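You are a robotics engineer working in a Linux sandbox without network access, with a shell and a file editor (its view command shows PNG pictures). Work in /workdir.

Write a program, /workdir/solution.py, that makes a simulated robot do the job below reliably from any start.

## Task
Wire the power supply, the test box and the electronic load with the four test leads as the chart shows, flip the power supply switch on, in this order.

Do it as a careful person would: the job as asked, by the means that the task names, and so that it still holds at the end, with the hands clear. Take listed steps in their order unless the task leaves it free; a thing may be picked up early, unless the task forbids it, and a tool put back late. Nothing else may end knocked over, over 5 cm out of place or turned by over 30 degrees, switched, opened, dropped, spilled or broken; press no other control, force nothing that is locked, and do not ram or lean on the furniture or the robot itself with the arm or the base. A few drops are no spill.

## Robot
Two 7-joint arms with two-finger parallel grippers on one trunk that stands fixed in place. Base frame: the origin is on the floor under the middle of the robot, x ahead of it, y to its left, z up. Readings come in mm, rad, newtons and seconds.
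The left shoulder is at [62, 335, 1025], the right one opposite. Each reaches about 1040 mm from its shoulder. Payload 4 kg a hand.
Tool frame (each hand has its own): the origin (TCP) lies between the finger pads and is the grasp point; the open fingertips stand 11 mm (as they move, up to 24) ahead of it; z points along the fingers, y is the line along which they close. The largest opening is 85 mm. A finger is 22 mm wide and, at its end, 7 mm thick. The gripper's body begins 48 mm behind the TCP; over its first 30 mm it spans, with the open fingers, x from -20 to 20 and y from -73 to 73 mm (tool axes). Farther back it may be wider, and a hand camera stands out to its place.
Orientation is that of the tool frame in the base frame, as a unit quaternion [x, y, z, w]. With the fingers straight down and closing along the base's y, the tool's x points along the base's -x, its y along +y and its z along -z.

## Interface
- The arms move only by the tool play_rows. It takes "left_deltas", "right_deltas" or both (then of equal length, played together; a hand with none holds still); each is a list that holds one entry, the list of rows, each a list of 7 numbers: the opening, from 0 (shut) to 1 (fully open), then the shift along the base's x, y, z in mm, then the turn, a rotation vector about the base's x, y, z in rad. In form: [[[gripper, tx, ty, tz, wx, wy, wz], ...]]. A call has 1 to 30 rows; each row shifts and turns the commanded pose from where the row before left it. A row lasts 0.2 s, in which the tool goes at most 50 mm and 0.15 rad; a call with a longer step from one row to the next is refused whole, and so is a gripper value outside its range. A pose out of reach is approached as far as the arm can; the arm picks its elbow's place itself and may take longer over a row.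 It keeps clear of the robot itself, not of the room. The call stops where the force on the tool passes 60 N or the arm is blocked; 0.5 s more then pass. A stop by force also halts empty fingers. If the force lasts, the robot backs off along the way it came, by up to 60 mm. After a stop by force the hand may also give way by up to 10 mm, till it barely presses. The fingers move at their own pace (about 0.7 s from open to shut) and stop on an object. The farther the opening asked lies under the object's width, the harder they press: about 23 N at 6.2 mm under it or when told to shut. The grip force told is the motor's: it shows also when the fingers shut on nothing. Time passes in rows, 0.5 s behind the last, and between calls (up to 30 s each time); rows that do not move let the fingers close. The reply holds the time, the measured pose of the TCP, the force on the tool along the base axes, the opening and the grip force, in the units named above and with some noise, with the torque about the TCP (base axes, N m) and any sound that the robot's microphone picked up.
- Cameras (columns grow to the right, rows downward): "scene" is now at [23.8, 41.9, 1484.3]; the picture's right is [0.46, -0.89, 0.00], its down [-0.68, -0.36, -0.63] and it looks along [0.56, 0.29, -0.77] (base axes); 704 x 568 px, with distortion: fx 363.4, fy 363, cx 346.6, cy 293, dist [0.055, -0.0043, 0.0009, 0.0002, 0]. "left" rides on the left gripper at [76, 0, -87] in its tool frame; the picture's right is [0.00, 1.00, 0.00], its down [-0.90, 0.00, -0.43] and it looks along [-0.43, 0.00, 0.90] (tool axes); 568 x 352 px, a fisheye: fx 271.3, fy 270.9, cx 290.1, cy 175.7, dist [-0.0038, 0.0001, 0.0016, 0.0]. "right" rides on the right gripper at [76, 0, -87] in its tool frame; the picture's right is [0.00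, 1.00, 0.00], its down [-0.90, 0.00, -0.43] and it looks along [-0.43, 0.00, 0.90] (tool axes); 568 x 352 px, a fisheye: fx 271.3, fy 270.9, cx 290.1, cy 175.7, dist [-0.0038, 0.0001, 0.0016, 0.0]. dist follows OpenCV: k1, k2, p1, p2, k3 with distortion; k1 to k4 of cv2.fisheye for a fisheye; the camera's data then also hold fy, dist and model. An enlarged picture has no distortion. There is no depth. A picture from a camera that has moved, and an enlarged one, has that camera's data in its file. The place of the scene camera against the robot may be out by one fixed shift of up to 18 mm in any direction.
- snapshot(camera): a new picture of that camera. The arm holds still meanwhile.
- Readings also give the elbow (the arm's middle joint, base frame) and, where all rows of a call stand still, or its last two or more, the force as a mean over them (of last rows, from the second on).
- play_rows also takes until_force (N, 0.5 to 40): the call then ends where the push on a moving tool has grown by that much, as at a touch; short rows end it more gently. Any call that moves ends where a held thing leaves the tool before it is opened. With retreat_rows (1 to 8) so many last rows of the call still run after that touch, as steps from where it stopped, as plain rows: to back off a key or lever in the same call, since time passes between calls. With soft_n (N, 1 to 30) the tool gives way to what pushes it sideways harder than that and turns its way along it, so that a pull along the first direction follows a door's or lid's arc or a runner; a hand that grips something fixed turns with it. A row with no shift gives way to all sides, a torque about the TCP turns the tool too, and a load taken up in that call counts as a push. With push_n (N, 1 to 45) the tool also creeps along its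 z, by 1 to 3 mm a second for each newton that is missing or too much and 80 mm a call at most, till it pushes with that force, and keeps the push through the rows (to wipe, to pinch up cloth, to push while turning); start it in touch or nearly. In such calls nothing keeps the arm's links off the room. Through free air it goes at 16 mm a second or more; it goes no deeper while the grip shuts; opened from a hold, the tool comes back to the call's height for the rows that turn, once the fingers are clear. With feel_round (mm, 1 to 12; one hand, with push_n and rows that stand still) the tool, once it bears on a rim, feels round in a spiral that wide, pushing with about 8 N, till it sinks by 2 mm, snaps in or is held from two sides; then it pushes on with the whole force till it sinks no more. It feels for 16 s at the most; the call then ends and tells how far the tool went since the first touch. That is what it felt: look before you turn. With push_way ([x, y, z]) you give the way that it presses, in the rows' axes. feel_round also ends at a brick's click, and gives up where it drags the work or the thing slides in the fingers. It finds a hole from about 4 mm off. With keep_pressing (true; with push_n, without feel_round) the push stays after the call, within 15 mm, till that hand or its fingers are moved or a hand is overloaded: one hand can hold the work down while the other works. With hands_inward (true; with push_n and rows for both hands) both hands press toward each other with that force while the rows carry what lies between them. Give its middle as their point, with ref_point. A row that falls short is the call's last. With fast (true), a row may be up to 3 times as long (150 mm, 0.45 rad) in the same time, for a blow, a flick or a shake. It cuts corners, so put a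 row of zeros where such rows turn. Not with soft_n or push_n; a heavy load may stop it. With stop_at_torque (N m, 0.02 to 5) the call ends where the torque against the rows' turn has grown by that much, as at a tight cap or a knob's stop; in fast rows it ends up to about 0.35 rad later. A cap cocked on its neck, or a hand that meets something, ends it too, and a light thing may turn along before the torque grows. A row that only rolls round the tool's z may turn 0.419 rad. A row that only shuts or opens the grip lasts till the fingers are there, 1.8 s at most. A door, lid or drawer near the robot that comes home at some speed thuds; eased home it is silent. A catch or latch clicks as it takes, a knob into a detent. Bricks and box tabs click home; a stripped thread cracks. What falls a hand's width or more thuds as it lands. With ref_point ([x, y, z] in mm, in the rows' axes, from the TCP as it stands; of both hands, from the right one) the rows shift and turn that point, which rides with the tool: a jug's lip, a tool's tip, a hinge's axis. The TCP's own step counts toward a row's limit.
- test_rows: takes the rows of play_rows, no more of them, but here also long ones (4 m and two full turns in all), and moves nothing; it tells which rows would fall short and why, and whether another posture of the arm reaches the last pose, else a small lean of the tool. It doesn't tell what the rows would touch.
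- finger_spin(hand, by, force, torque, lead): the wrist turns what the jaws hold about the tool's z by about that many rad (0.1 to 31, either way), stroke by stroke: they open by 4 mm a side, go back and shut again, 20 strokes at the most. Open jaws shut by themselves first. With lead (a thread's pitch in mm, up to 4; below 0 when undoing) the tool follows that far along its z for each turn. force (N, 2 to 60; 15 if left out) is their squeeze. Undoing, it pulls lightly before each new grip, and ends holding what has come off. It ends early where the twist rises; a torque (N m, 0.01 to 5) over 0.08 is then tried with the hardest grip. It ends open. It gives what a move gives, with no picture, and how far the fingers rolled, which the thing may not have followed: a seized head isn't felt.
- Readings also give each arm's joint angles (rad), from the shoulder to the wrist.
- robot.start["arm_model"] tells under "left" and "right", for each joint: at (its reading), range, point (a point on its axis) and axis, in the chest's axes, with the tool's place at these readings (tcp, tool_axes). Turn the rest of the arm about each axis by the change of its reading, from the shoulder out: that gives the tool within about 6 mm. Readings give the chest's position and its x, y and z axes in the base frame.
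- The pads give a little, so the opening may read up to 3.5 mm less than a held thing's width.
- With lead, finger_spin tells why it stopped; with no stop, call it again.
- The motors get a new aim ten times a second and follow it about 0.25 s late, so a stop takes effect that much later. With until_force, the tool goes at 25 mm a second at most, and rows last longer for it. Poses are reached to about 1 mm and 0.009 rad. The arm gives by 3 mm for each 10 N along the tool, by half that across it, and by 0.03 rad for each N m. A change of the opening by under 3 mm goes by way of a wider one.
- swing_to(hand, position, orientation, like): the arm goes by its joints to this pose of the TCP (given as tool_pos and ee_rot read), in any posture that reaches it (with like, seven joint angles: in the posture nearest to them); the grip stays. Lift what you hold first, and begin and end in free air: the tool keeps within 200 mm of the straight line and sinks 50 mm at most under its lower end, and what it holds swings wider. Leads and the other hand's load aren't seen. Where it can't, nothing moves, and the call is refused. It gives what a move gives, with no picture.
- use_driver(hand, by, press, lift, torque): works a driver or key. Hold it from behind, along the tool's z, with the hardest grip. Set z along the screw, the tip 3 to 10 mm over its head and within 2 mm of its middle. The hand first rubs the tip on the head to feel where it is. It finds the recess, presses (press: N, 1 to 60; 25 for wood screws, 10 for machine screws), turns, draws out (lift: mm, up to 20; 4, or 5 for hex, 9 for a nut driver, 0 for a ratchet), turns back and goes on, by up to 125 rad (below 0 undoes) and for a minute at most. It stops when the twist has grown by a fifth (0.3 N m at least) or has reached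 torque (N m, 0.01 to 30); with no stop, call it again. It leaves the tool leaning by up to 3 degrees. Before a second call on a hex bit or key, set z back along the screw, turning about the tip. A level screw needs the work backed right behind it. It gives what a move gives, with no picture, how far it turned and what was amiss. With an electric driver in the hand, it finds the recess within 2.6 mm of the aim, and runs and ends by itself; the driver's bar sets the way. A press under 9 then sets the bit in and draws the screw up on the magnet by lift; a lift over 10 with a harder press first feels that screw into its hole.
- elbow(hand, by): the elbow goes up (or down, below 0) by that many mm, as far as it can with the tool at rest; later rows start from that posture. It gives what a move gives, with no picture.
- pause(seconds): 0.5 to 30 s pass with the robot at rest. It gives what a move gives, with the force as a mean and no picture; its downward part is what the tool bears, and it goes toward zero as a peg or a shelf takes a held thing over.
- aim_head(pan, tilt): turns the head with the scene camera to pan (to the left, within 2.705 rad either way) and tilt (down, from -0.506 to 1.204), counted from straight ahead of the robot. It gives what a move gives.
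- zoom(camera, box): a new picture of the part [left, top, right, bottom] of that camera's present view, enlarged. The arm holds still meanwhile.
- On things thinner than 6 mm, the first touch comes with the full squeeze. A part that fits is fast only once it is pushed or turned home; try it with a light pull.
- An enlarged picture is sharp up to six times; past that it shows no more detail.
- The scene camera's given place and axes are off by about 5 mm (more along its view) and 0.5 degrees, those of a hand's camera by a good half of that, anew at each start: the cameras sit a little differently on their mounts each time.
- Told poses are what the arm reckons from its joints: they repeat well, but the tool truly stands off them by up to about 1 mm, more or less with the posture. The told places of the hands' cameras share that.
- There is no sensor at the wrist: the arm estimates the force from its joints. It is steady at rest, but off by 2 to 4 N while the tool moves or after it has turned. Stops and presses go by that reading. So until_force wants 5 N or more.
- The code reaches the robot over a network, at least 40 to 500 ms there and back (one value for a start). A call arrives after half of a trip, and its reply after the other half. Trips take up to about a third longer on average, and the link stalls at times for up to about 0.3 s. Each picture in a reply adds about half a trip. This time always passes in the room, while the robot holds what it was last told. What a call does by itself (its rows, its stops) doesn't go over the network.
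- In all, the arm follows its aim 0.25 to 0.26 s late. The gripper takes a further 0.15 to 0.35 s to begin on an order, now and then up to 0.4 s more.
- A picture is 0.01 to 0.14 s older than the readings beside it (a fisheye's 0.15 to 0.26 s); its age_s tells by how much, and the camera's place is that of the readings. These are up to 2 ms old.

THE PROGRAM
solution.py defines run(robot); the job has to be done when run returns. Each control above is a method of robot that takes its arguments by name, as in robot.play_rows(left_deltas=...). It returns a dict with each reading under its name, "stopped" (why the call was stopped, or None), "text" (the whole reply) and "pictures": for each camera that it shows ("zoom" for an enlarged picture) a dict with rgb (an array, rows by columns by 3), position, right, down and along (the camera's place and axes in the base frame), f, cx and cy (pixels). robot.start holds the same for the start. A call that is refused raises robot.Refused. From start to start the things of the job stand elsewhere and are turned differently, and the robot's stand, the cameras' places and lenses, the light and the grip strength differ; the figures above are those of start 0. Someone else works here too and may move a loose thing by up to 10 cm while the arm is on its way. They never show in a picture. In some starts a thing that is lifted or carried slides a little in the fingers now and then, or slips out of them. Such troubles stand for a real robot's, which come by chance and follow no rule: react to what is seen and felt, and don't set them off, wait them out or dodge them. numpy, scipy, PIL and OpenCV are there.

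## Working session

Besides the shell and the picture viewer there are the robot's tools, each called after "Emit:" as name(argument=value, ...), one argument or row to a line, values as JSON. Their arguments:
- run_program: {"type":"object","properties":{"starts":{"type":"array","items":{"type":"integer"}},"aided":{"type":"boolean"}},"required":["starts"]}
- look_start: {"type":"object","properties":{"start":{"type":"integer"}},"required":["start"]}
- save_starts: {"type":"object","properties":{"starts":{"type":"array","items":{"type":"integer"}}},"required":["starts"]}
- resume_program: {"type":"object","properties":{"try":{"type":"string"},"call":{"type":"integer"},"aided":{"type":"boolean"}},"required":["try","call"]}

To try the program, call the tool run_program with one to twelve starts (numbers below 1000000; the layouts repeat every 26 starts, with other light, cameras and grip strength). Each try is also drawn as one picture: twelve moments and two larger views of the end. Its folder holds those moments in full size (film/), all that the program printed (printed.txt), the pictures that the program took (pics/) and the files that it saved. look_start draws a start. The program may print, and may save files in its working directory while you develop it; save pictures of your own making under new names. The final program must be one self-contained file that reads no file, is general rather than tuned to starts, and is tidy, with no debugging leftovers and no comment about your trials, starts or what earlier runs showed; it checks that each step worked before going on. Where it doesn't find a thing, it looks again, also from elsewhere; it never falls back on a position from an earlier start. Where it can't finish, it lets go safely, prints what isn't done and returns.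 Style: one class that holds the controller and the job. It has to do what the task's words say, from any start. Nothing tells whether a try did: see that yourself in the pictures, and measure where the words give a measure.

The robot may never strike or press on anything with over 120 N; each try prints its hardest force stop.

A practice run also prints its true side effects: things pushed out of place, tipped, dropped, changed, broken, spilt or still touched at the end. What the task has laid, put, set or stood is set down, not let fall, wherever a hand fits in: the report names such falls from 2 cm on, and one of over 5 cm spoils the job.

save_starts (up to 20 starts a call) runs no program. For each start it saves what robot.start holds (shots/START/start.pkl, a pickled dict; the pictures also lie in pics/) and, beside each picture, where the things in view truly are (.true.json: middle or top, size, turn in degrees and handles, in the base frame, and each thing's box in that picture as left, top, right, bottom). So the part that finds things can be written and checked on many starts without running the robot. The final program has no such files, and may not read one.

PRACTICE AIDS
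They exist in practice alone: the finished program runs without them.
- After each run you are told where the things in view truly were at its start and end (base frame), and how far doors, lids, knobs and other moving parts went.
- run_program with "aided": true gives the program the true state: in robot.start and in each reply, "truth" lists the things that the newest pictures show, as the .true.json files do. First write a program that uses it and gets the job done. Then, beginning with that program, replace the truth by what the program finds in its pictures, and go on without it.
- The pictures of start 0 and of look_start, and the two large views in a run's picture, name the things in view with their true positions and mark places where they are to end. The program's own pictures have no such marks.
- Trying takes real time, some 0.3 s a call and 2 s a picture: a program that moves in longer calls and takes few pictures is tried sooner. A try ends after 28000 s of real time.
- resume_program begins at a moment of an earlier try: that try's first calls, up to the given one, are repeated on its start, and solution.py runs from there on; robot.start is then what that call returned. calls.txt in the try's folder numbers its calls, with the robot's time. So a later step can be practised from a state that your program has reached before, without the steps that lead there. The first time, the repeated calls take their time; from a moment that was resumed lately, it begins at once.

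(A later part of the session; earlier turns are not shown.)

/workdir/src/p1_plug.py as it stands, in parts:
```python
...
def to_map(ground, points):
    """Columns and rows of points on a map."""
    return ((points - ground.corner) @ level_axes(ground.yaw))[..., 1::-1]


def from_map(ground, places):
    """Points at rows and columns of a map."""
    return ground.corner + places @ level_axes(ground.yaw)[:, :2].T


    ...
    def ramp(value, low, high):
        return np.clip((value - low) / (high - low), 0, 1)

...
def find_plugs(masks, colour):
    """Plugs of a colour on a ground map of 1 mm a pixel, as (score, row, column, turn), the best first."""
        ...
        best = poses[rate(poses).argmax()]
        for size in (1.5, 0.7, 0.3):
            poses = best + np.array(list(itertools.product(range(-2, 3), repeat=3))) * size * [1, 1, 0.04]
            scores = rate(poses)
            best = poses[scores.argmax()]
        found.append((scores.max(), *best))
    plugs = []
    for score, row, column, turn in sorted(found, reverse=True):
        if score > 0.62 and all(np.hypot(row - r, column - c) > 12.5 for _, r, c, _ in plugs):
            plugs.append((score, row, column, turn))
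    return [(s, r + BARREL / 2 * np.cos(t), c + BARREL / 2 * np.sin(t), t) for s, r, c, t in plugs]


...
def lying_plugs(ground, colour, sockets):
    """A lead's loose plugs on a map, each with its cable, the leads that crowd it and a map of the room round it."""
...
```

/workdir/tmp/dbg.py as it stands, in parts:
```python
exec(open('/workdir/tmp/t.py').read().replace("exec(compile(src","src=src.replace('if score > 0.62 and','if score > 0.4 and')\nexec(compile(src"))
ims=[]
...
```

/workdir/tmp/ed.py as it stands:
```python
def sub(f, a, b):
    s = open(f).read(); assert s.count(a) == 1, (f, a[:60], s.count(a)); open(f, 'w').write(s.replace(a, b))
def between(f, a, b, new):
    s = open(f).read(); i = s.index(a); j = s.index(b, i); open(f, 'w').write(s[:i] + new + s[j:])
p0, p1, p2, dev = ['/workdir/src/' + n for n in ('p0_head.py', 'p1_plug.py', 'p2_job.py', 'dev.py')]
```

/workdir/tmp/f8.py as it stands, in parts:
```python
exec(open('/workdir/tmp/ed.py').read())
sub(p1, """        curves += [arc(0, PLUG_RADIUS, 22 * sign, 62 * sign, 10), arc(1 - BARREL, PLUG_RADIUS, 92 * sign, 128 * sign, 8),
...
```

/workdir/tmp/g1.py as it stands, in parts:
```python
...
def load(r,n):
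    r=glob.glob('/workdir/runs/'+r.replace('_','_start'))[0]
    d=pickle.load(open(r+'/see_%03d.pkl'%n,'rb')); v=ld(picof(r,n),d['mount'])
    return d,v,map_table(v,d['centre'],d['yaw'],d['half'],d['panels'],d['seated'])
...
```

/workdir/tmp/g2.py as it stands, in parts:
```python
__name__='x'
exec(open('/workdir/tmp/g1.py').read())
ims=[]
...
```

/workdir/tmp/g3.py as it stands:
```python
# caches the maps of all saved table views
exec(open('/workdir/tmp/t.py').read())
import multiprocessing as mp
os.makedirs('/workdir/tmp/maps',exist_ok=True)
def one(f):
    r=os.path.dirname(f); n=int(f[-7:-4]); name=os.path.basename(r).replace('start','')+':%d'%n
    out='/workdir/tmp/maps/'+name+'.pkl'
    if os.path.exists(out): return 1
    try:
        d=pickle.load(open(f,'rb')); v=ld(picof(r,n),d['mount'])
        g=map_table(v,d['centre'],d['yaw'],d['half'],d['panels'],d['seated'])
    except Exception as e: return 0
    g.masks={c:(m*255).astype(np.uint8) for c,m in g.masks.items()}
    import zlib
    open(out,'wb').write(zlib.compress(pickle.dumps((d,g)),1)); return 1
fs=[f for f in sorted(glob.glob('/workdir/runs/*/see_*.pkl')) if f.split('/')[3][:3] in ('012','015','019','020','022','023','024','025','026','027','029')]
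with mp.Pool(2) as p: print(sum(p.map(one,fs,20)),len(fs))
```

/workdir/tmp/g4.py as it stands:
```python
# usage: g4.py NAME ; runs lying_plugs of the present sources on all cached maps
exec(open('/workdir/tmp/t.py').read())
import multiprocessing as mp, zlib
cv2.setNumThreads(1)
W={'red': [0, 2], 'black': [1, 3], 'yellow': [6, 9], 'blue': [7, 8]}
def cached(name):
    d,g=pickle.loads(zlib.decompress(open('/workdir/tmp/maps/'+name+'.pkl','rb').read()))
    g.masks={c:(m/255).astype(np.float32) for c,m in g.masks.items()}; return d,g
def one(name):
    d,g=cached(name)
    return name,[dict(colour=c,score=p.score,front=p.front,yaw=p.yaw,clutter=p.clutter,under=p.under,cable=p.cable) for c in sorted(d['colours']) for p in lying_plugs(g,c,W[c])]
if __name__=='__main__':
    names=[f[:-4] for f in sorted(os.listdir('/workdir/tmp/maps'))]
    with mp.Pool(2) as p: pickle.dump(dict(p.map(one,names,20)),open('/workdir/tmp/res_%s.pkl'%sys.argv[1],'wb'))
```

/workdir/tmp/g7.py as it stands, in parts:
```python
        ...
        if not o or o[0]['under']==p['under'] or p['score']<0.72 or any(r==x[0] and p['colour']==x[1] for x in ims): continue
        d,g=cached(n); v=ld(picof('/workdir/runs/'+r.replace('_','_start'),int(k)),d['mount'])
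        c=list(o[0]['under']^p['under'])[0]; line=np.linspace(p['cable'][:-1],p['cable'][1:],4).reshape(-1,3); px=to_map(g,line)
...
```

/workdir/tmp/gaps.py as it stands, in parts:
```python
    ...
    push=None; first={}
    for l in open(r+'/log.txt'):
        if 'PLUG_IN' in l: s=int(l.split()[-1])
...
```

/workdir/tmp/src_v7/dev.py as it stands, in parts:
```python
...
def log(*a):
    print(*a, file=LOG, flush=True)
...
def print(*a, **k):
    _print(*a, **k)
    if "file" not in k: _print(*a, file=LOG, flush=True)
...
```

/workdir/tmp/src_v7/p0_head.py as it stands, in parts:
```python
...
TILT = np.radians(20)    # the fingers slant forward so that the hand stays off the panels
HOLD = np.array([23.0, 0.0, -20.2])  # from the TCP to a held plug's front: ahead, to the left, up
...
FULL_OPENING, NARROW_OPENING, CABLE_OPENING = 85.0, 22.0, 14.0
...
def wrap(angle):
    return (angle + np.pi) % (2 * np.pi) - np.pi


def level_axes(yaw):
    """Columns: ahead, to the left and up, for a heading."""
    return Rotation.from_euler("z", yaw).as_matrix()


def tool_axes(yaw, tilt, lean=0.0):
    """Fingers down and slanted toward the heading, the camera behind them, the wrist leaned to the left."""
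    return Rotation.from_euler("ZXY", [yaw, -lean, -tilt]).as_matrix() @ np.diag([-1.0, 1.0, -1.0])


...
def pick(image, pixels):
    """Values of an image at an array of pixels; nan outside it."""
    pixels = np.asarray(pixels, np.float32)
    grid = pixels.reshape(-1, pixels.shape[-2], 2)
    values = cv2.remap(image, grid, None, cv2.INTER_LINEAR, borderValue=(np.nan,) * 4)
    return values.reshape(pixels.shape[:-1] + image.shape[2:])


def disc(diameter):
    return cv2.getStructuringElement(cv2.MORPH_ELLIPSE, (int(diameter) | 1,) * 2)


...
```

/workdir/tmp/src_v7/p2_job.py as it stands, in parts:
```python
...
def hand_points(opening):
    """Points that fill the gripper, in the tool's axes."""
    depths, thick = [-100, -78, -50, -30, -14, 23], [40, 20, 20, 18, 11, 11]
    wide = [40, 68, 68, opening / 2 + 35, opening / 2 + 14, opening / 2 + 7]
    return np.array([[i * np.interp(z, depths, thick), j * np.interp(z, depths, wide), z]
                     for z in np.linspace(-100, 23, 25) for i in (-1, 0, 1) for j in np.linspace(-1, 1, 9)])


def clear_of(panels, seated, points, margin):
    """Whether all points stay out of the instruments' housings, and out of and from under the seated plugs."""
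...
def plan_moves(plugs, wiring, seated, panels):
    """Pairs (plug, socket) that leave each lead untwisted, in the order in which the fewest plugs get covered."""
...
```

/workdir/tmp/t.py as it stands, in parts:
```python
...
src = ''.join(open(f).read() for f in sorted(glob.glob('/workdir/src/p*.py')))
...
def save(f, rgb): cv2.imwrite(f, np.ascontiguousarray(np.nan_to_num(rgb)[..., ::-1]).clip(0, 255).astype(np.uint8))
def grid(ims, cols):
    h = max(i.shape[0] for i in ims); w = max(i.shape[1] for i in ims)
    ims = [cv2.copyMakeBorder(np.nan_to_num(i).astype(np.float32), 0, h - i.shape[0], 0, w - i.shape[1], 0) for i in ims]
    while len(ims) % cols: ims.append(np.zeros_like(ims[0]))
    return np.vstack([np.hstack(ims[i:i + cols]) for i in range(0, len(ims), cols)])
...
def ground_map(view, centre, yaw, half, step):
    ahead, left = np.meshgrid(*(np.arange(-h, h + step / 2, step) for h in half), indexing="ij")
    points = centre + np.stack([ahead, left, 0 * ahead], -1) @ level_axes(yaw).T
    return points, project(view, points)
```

View /workdir/tmp/a.png

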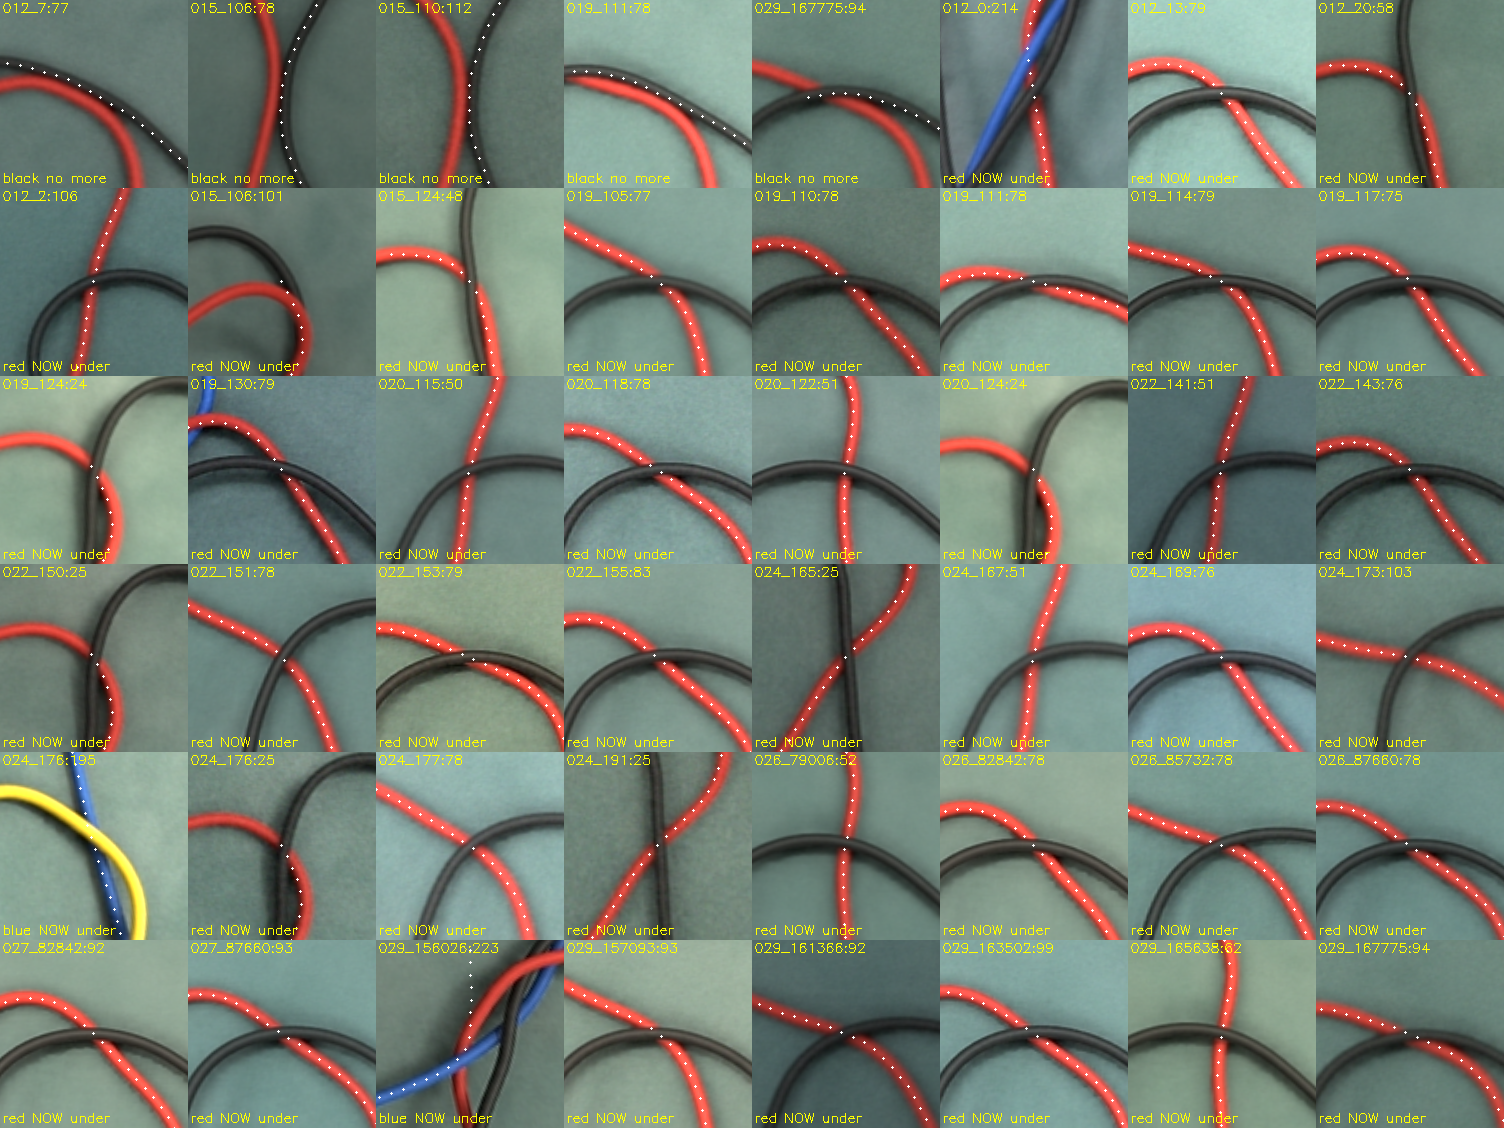

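```bash
cd /workdir && cat > tmp/g9.py <<'E'
__name__='x'
exec(open('/workdir/tmp/g4.py').read())
import collections
R={n:pickle.load(open('/workdir/tmp/res_%s.pkl'%n,'rb')) for n in sys.argv[1:]}
S={k:collections.Counter() for k in R}; sc={k:([],[]) for k in R}; L={k:[] for k in R}; seen=set()
for n in R[sys.argv[1]]:
    d,g=cached(n)
    if not d['truth'] or 'black' not in d['colours']: continue
    T=[]
    for t in d['truth']:
        if t['name']=='black plug' and t['centre'][2]<765:
            a=np.radians(t['yaw']+90); f=np.array(t['centre'])+11*np.array([np.cos(a),np.sin(a),0])
            if np.nan_to_num(pick(g.usable.astype(np.float32),to_map(g,np.array([f,t['centre']])))).min()>0.9: T.append((f,a))
    key=(n.split(':')[0],d['half'],tuple(np.round(sum((f for f,a in T),np.zeros(3))/8)))
    if key in seen or not T: continue
    seen.add(key)
    for k in R:
        ps=sorted([p for p in R[k][n] if p['colour']=='black'],key=lambda p:-p['score'])
        ok=[any(np.linalg.norm((f-p['front'])[:2])<8 and abs(wrap(a-p['yaw']))<0.4 for f,a in T) for p in ps]
        S[k]['plugs',d['half']]+=len(T); S[k]['missed',d['half']]+=len(T)-sum(ok); S[k]['false on top',d['half']]+=ok[:len(T)].count(False)
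        for p,o in zip(ps,ok): sc[k][o].append(p['score'])
        if ok[:len(T)].count(False) or sum(ok)<len(T): L[k].append((n,[(round(float(p['score']),2),o) for p,o in zip(ps,ok)]))
for k in R:
    print(k,dict(S[k])); print('  false',len(sc[k][0]),np.percentile(sc[k][0],[50,90,100]),'true',np.percentile(sc[k][1],[0,1,3,10,50])); print('  ',*L[k],sep='\n   ')
E
python3 tmp/g9.py old new
```

```text
old {('plugs', 165): 321, ('missed', 165): 12, ('false on top', 165): 7, ('plugs', 50): 152, ('missed', 50): 2, ('false on top', 50): 0}
  false 37 [0.63 0.81 0.88] true [0.63 0.67 0.72 0.79 0.86]
  
   ('012_0:195', [])
   ('012_22:195', [])
   ('020_113:109', [(0.87, False)])
   ('020_113:122', [(0.85, False)])
   ('020_113:156', [(0.88, False)])
   ('020_113:169', [(0.83, False)])
   ('020_113:256', [(0.79, False)])
   ('022_139:82', [(0.84, True)])
   ('023_139:160', [])
   ('023_139:87', [(0.81, True)])
   ('024_165:91', [(0.84, True)])
   ('024_191:118', [(0.71, False), (0.65, True)])
   ('024_191:131', [(0.86, True), (0.7, False)])
   ('024_191:90', [(0.81, True)])
new {('plugs', 165): 321, ('missed', 165): 8, ('false on top', 165): 6, ('plugs', 50): 152, ('missed', 50): 1, ('false on top', 50): 0}
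  false 59 [0.64 0.74 0.88] true [0.68 0.72 0.76 0.79 0.86]
  
   ('012_0:195', [])
   ('012_9:175', [(0.7, False), (0.62, False)])
   ('020_113:109', [(0.87, False)])
   ('020_113:122', [(0.85, False), (0.64, False)])
   ('020_113:156', [(0.88, False)])
   ('020_113:169', [(0.83, False)])
   ('020_113:256', [(0.79, False)])
   ('023_139:160', [])
   ('023_139:87', [(0.85, True)])
```

```bash
cd /workdir && cat > tmp/g10.py <<'E'
__name__='x'
exec(open('/workdir/tmp/g4.py').read())
R={n:pickle.load(open('/workdir/tmp/res_%s.pkl'%n,'rb')) for n in sys.argv[1:]}
rows={k:[] for k in R}; seen=set()
for n in R[sys.argv[1]]:
    d,g=cached(n)
    if not d['truth']: continue
    T=[]
    for t in d['truth']:
        if t['name'].endswith(' plug'):
            a=np.radians(t['yaw']+90); T.append((t['name'].split()[0],np.array(t['centre'])+11*np.array([np.cos(a),np.sin(a),0]),a))
    key=(n.split(':')[0],d['half'],tuple(np.round(d['centre']/20)),tuple(np.round(sum((f for c,f,a in T),np.zeros(3))/8)))
    if key in seen: continue
    seen.add(key)
    for k in R:
        for p in R[k][n]:
            e=[(*((p['front']-f)@level_axes(a))[:2],wrap(p['yaw']-a)) for c,f,a in T if c==p['colour'] and np.linalg.norm((f-p['front'])[:2])<8 and abs(wrap(a-p['yaw']))<0.4]
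            rows[k].append((p['colour']=='black',d['half'],p['score'],bool(e),*(e[0] if e else (0,0,0))))
for k in R:
    r=np.array(rows[k]); print(k)
    for b in (1,0):
        x=r[r[:,0]==b]; print('  black' if b else '  other',*['%.2f: T%d F%d |'%(t,((x[:,2]>t)&(x[:,3]==1)).sum(),((x[:,2]>t)&(x[:,3]==0)).sum()) for t in (.62,.64,.66,.68,.70,.72)])
        y=x[(x[:,1]==50)&(x[:,3]==1)]; print('     close err mean',y[:,4:].mean(0),'sd',y[:,4:].std(0))
E
python3 tmp/g10.py old new
cat > tmp/g11.py <<'E'
# first moves of the plan on the cached maps
__name__='x'
exec(open('/workdir/tmp/g4.py').read())
def plan(name):
    d,g=cached(name); ps=[]
    for c in sorted(d['colours']):
        n=len([s for s in W[c] if s not in d['seated']]); ps+=sorted(lying_plugs(g,c,W[c]),key=lambda p:-p.score)[:n]
    for p in ps:
        pts=p.front-level_axes(p.yaw)@HOLD+hand_points(NARROW_OPENING)@tool_axes(p.yaw,TILT).T
        p.awkward=not(abs(wrap(p.yaw-d['yaw']))<1.75 and clear_of(d['panels'],d['seated'],pts,0))
    return [(s,sum(p.clutter.values())<5 and not p.awkward) for p,s in plan_moves(ps,W,d['seated'],d['panels'])]
A,B=[pickle.load(open('/workdir/tmp/res_%s.pkl'%n,'rb')) for n in ('old','new')]
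for n in B:
    r,k=n.split(':')
    if r[:3] not in ('022','024','026','029') or int(k)>300 or len({p['colour'] for p in B[n]})<2: continue
    if sorted(map(str,[(p['colour'],p['under']) for p in A[n]]))==sorted(map(str,[(p['colour'],p['under']) for p in B[n]])): continue
    L=open('/workdir/runs/'+r.replace('_','_start')+'/log.txt').read().split('[#%s '%k,1)[1].split('plan ',1)
    if 'see' in L[0].split('\n',1)[1]: continue
    old=eval(L[1].split('\n')[0]); new=plan(n)
    print(n,old,[s for s,f in new],'' if old[0]==new[0][0] else 'CHANGED '+str(new[0][1]))
E
OMP_NUM_THREADS=1 python3 tmp/g11.py
```

```text
old
  black 0.62: T682 F43 | 0.64: T680 F14 | 0.66: T674 F13 | 0.68: T671 F11 | 0.70: T664 F11 | 0.72: T660 F9 |
     close err mean [ 0.16 -0.11  0.01] sd [0.88 0.89 0.02]
  other 0.62: T1375 F69 | 0.64: T1375 F36 | 0.66: T1375 F28 | 0.68: T1375 F24 | 0.70: T1374 F19 | 0.72: T1374 F19 |
     close err mean [0.02 0.15 0.  ] sd [0.77 0.87 0.01]
new
  black 0.62: T688 F86 | 0.64: T688 F52 | 0.66: T688 F35 | 0.68: T688 F23 | 0.70: T686 F18 | 0.72: T683 F13 |
     close err mean [ 0.15 -0.12  0.01] sd [0.86 0.89 0.02]
  other 0.62: T1375 F151 | 0.64: T1375 F83 | 0.66: T1375 F51 | 0.68: T1375 F40 | 0.70: T1374 F32 | 0.72: T1374 F25 |
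     close err mean [0.01 0.1  0.  ] sd [0.77 0.89 0.01]
022_139:25 [0, 2, 3, 1] [0, 2, 3, 1] 
022_139:52 [2, 3, 1] [2, 3, 1] 
022_141:159 [9, 6, 8, 7] [9, 6, 8, 7] 
022_141:51 [0, 2, 1] [1, 0, 2] CHANGED True
022_143:76 [1, 0] [1, 0] 
022_150:25 [2, 0, 3, 1] [3, 1, 2, 0] CHANGED True
022_150:50 [0, 3, 1] [0, 3, 1] 
022_151:78 [1, 0] [1, 0] 
022_153:79 [1, 0] [1, 0] 
022_155:83 [1, 0] [1, 0] 
024_165:249 [9, 8, 7] [9, 8, 7] 
024_165:25 [0, 2, 3, 1] [0, 2, 3, 1] 
024_167:155 [9, 6, 8, 7] [9, 6, 8, 7] 
024_167:51 [0, 2, 1] [1, 0, 2] CHANGED True
024_169:76 [1, 0] [1, 0] 
024_173:103 [1, 0] [1, 0] 
024_176:205 [9, 7] [9, 7] 
024_176:25 [2, 0, 3, 1] [3, 1, 2, 0] CHANGED True
024_176:50 [0, 3, 1] [0, 3, 1] 
024_177:78 [1, 0] [1, 0] 
024_191:25 [0, 2, 3, 1] [0, 2, 3, 1] 
026_79006:52 [1, 0, 2] [1, 0, 2] 
026_82842:78 [1, 0] [1, 0] 
026_85732:78 [0, 1] [1, 0] CHANGED True
026_87660:208 [6, 8] [6, 8] 
026_87660:78 [1, 0] [1, 0] 
029_156026:223 [6, 8, 7] [6, 8, 7] 
029_156026:69 [0, 3, 1] [0, 3, 1] 
029_157093:93 [1, 0] [1, 0] 
029_158160:225 [7, 6, 8] [7, 6, 8] 
029_158160:259 [6, 8] [6, 8] 
029_161366:253 [6, 8] [6, 8] 
029_161366:92 [0, 1] [1, 0] CHANGED True
029_163502:99 [1, 0] [1, 0] 
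029_165638:62 [1, 0, 2] [1, 0, 2] 
029_167775:94 [0, 1] [1, 0] CHANGED True
```

```bash
cd /workdir && python3 - <<'E'
exec(open('/workdir/tmp/ed.py').read())
sub(p1,"score > 0.62 and","score > 0.69 and")
E
python3 tmp/g1.py 029_167775:124,138,141,147 | cut -c1-60
cat > solution.py <<'E'
import numpy as np, cv2
def run(robot):
    ims=[]
    def go(name, rows, **k):
        r=robot.play_rows(left_deltas=[rows], **k)
        print(name, r["stopped"] and r["stopped"][:40], r["left_tool_pos"], r["left_force"], r["left_grip_width"]); return r
    def pic():
        robot.pause(seconds=0.5); ims.append(np.array(robot.snapshot(camera="left")["pictures"]["left"]["rgb"]))
    def up(g, top=985):
        r=robot.pause(seconds=0.5)
        while r["left_tool_pos"][2] < top:
            n=int(min(30,np.ceil((top-r["left_tool_pos"][2])/5)))
            r=go("up",[[g,0,0,5,0,0,0]]*n, until_force=8)
            if r["stopped"]: return False
        return True
    g=14/85
    go("release",[[g,0,0,12.5,0,0,0]]*4+[[g]+[0]*6]); pic()
    for name,opening,turn,drop in (("down",14,0,50),("open",35,0,50),("turn",35,1.0,80),("turn back",22,-1.0,80)):
        free=up(g); pic()
        if free: print("FREE before", name); break
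        go("lower",[[g,0,0,-drop/4,0,0,0]]*4); g=opening/85
        go(name,[[g,0,0,0,0,0,turn/10]]*10); pic()
    while len(ims)%3: ims.append(0*ims[0])
    cv2.imwrite("all.png",np.vstack([np.hstack(ims[i:i+3]) for i in range(0,len(ims),3)])[...,::-1])
E
```

```text
124
black 0.78 [570.28 108.99 746.89] {'red'} {'red': np.float32
138
141
147
black 0.73 [545.27  91.   746.89] set() {'red': np.float32(2
```

Emit:
resume_program(
  try="029_start167775",
  call=156,
  aided=false,
)

```text
start 167775: the program ran to its end; ended at 241 s after 16 calls; force stops 0; side effects: none; picture: runs/030_start167775/film.png
truly, at the start (base frame, mm): black test lead middle [454.0, 120.0, 743.0]; black plug middle [559.0, 109.0, 746.0], turned -113.0 degrees; black plug middle [540.0, 49.0, 746.0], turned -113.0 degrees; red test lead middle [444.0, -61.0, 743.0]; red plug middle [549.0, -19.0, 746.0], turned -84.0 degrees; red plug middle [548.0, -82.0, 746.0], turned -84.0 degrees; blue test lead middle [442.0, -180.0, 743.0]; blue plug middle [546.0, -157.0, 746.0], turned -95.0 degrees; blue plug middle [545.0, -219.0, 746.0], turned -95.0 degrees; yellow test lead middle [380.0, -352.0, 743.0]; yellow plug middle [468.0, -284.0, 746.0], turned -68.0 degrees; yellow plug middle [486.0, -344.0, 746.0], turned -68.0 degrees; power supply switch middle [628.0, 121.0, 782.0], turned to -12.0 degrees (shut -12.0, open 12.0); burnt tip middle [565.0, 255.0, 783.0], turned -90.0 degrees; new tip middle [485.0, 255.0, 783.0], turned -90.0 degrees; electronic load middle [700.0, -322.0, 792.0], turned -90.0 degrees
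truly, at the end (base frame, mm): black test lead middle [503.0, -21.0, 753.0]; black plug middle [525.0, 112.0, 747.0], turned -25.0 degrees; black plug middle [634.0, -70.0, 782.0], turned -93.0 degrees; red test lead middle [527.0, 29.0, 770.0]; red plug middle [619.0, 86.0, 782.0], turned -90.0 degrees; red plug middle [635.0, -36.0, 782.0], turned -93.0 degrees; blue test lead middle [442.0, -180.0, 743.0]; blue plug middle [546.0, -157.0, 746.0], turned -95.0 degrees; blue plug middle [545.0, -219.0, 746.0], turned -95.0 degrees; yellow test lead middle [380.0, -352.0, 743.0]; yellow plug middle [468.0, -284.0, 746.0], turned -68.0 degrees; yellow plug middle [486.0, -344.0, 746.0], turned -68.0 degrees; power supply switch middle [628.0, 121.0, 782.0], turned to -12.0 degrees (shut -12.0, open 12.0); new tip middle [485.0, 255.0, 783.0], turned -90.0 degrees; burnt tip middle [565.0, 255.0, 783.0], turned -90.0 degrees; power supply middle [700.0, 72.0, 792.0], turned -90.0 degrees
truly, parts that move: power supply switch turns from -12 (shut) to 12 (open) degrees: -12 at the start, -12 to -12 on the way, -12 at the end
release None [502.3, 95.3, 815.9] [0.1, 0.4, -2.8] 14.1
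up stopped in row 16 (left hand): the force [504.4, 96.0, 884.0] [4.0, -1.1, -2.7] 14.1
lower None [501.0, 95.5, 834.8] [-0.8, 1.2, 1.8] 14.1
down None [501.9, 95.2, 834.7] [0.2, 0.2, 0.6] 14.1
up None [502.0, 95.8, 984.9] [-0.1, -0.9, -0.5] 14.1
up None [501.8, 95.9, 989.6] [0.6, 2.2, -0.4] 14.1
FREE before open
```

```bash
cd /workdir && cp solution.py tmp/exp_snag.py && cp tmp/final_v6.py solution.py && ls runs/030_start167775 && diff src/p1_plug.py tmp/src_v7/p1_plug.py; diff src/p2_job.py tmp/src_v6/p2_job.py
```

```text
all.png
calls.txt
film
film.png
pics
printed.txt
solution.py
47c47
<     fringe = cv2.dilate(np.maximum.reduce(list(masks.values())), disc(5)) * ramp(red, -0.45, -0.25)
---
>     coloured = cv2.dilate(np.maximum.reduce(list(masks.values())), disc(5))
49c49
<     masks["black"] = np.minimum(ramp(red - green - 0.2 * shade, 0.12, 0.24), dark) * (1 - fringe)
---
>     masks["black"] = np.minimum(ramp(red - green - 0.2 * shade, 0.12, 0.24), dark) * (1 - coloured)
94c94
<         if score > 0.69 and all(np.hypot(row - r, column - c) > 12.5 for _, r, c, _ in plugs):
---
>         if score > 0.62 and all(np.hypot(row - r, column - c) > 12.5 for _, r, c, _ in plugs):
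136c136
<         others = {c: mask.copy() for c, mask in solid.items()}
---
>         others = {**solid, colour: solid[colour].copy()}
139,140d138
<         draw_line(ground, others["black"], np.array([front - 8 * way, cable[0]]), 0, 23)  # its shadow
<         draw_line(ground, others["black"], np.array([front, front + PIN * way]), 0, 7)  # its pin
539c539
<             most = 8.0 if self.snapped and not sliding else SAFE_PUSH[SOCKETS[socket][0]]
---
>             most = 8.0 if self.snapped else SAFE_PUSH[SOCKETS[socket][0]]
```

View /workdir/runs/030_start167775/all.png

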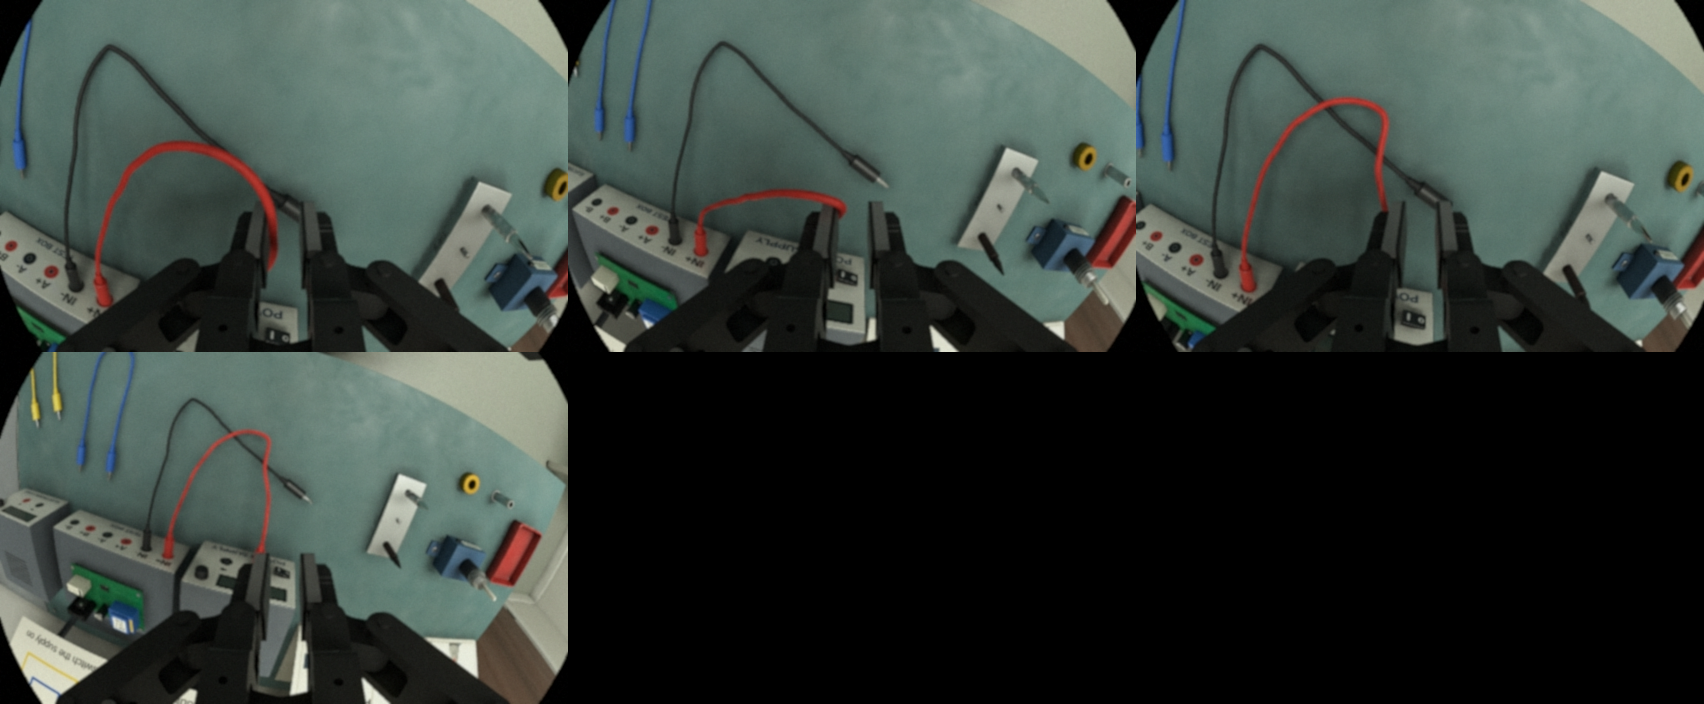

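```bash
cd /workdir && cat > tmp/g12.py <<'E'
__name__='x'
exec(open('/workdir/tmp/g1.py').read())
exec(compile(src.replace("score > 0.69","score > 0.4"),'c','exec'))
ims=[]
for n in (124,138,141,147,171,200):
    d,v,g=load('029_167775',n); c=find_plugs(g.masks,'black'); print(n,[(round(float(s),2),round(r),round(k),round(np.degrees(t))) for s,r,k,t in c[:3]])
    s,r,k,t=c[0]; f=from_map(g,np.array([r,k])); pts,px=ground_map(v,f-12*level_axes(g.yaw+t)[:,0],g.yaw+t,(32,24),0.2)
    m=g.masks; ims+=[pick(v.rgb,px)*1.6,pick((np.dstack([m['red'],m['black'],m['blue']])*255).astype(np.float32),to_map(g,pts))]
save('/workdir/tmp/a.png',grid(ims,6))
E
python3 tmp/g12.py
```

```text
124 [(0.78, 175, 174, 44), (0.61, 77, 88, -143), (0.43, 85, -1, -55)]
138 [(0.63, 151, 156, 51)]
141 [(0.63, 209, 212, 50)]
147 [(0.73, 208, 42, 49)]
171 [(0.8, 161, 179, 84), (0.63, 271, 59, 103), (0.61, 246, 183, 94)]
200 [(0.72, 214, 58, 56), (0.61, 241, 156, 96), (0.61, 264, 27, 131)]
```

View /workdir/tmp/a.png

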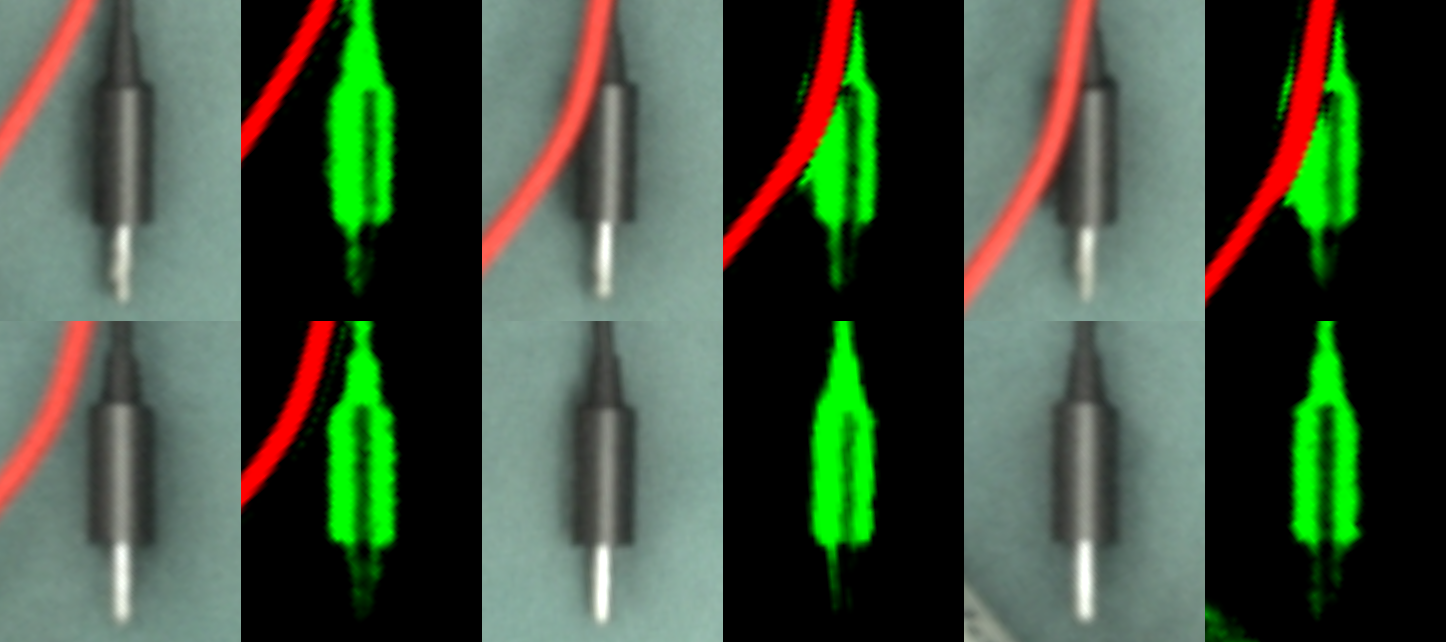

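```bash
cd /workdir && python3 - <<'E'
exec(open('/workdir/tmp/ed.py').read())
sub(p1,"score > 0.69 and","score > 0.62 and")
sub(p1,'''    masks["black"] = np.minimum(ramp(red - green - 0.2 * shade, 0.12, 0.24), dark) * (1 - fringe)
''','''    grey = cv2.morphologyEx(ramp(red - green - 0.2 * shade, 0.12, 0.24), cv2.MORPH_CLOSE, disc(5))
    masks["black"] = np.minimum(grey, dark) * (1 - fringe)
''')
E
python3 tmp/g12.py; rm -r tmp/maps; OMP_NUM_THREADS=1 python3 tmp/g3.py; OMP_NUM_THREADS=1 python3 tmp/g4.py closed; python3 tmp/g10.py new closed; python3 tmp/g9.py closed; python3 tmp/g5.py new closed
```

```text
124 [(0.85, 175, 175, 46)]
138 [(0.73, 152, 156, 50)]
141 [(0.69, 210, 212, 49)]
147 [(0.82, 207, 41, 51), (0.67, 184, 5, -117)]
171 [(0.87, 161, 180, 84), (0.66, 271, 59, 103), (0.63, 249, 183, 77)]
200 [(0.8, 214, 58, 56), (0.63, 241, 156, 95)]
2620 2620
new
  black 0.62: T688 F86 | 0.64: T688 F52 | 0.66: T688 F35 | 0.68: T688 F23 | 0.70: T686 F18 | 0.72: T683 F13 |
     close err mean [ 0.15 -0.12  0.01] sd [0.86 0.89 0.02]
  other 0.62: T1375 F151 | 0.64: T1375 F83 | 0.66: T1375 F51 | 0.68: T1375 F40 | 0.70: T1374 F32 | 0.72: T1374 F25 |
     close err mean [0.01 0.1  0.  ] sd [0.77 0.89 0.01]
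closed
  black 0.62: T689 F136 | 0.64: T689 F93 | 0.66: T689 F78 | 0.68: T688 F54 | 0.70: T688 F33 | 0.72: T686 F25 |
     close err mean [ 0.15 -0.16  0.01] sd [0.85 0.95 0.02]
  other 0.62: T1375 F154 | 0.64: T1375 F86 | 0.66: T1375 F51 | 0.68: T1375 F42 | 0.70: T1374 F32 | 0.72: T1374 F25 |
     close err mean [0.01 0.1  0.  ] sd [0.77 0.89 0.01]
closed {('plugs', 165): 321, ('missed', 165): 8, ('false on top', 165): 7, ('plugs', 50): 152, ('missed', 50): 1, ('false on top', 50): 1}
  false 89 [0.66 0.74 0.89] true [0.72 0.76 0.78 0.81 0.87]
  
   ('012_0:195', [])
   ('012_9:175', [(0.73, False), (0.69, False), (0.68, False)])
   ('020_113:109', [(0.87, False), (0.69, False), (0.67, False), (0.65, False)])
   ('020_113:122', [(0.86, False), (0.73, False), (0.65, False), (0.62, False)])
   ('020_113:156', [(0.89, False), (0.68, False)])
   ('020_113:169', [(0.77, False), (0.66, False), (0.64, False)])
   ('020_113:256', [(0.78, False), (0.63, False)])
   ('023_139:160', [(0.67, False)])
   ('023_139:87', [(0.85, True), (0.75, False)])
3950 {('under kept', 0): 443, ('lost', False): 49, ('gained', False): 174, ('gained', True): 5, ('under', False): 8, ('under', True): 5, ('free', np.True_): 3, ('free', np.False_): 1, ('gained', None): 11, ('lost', None): 1}
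```

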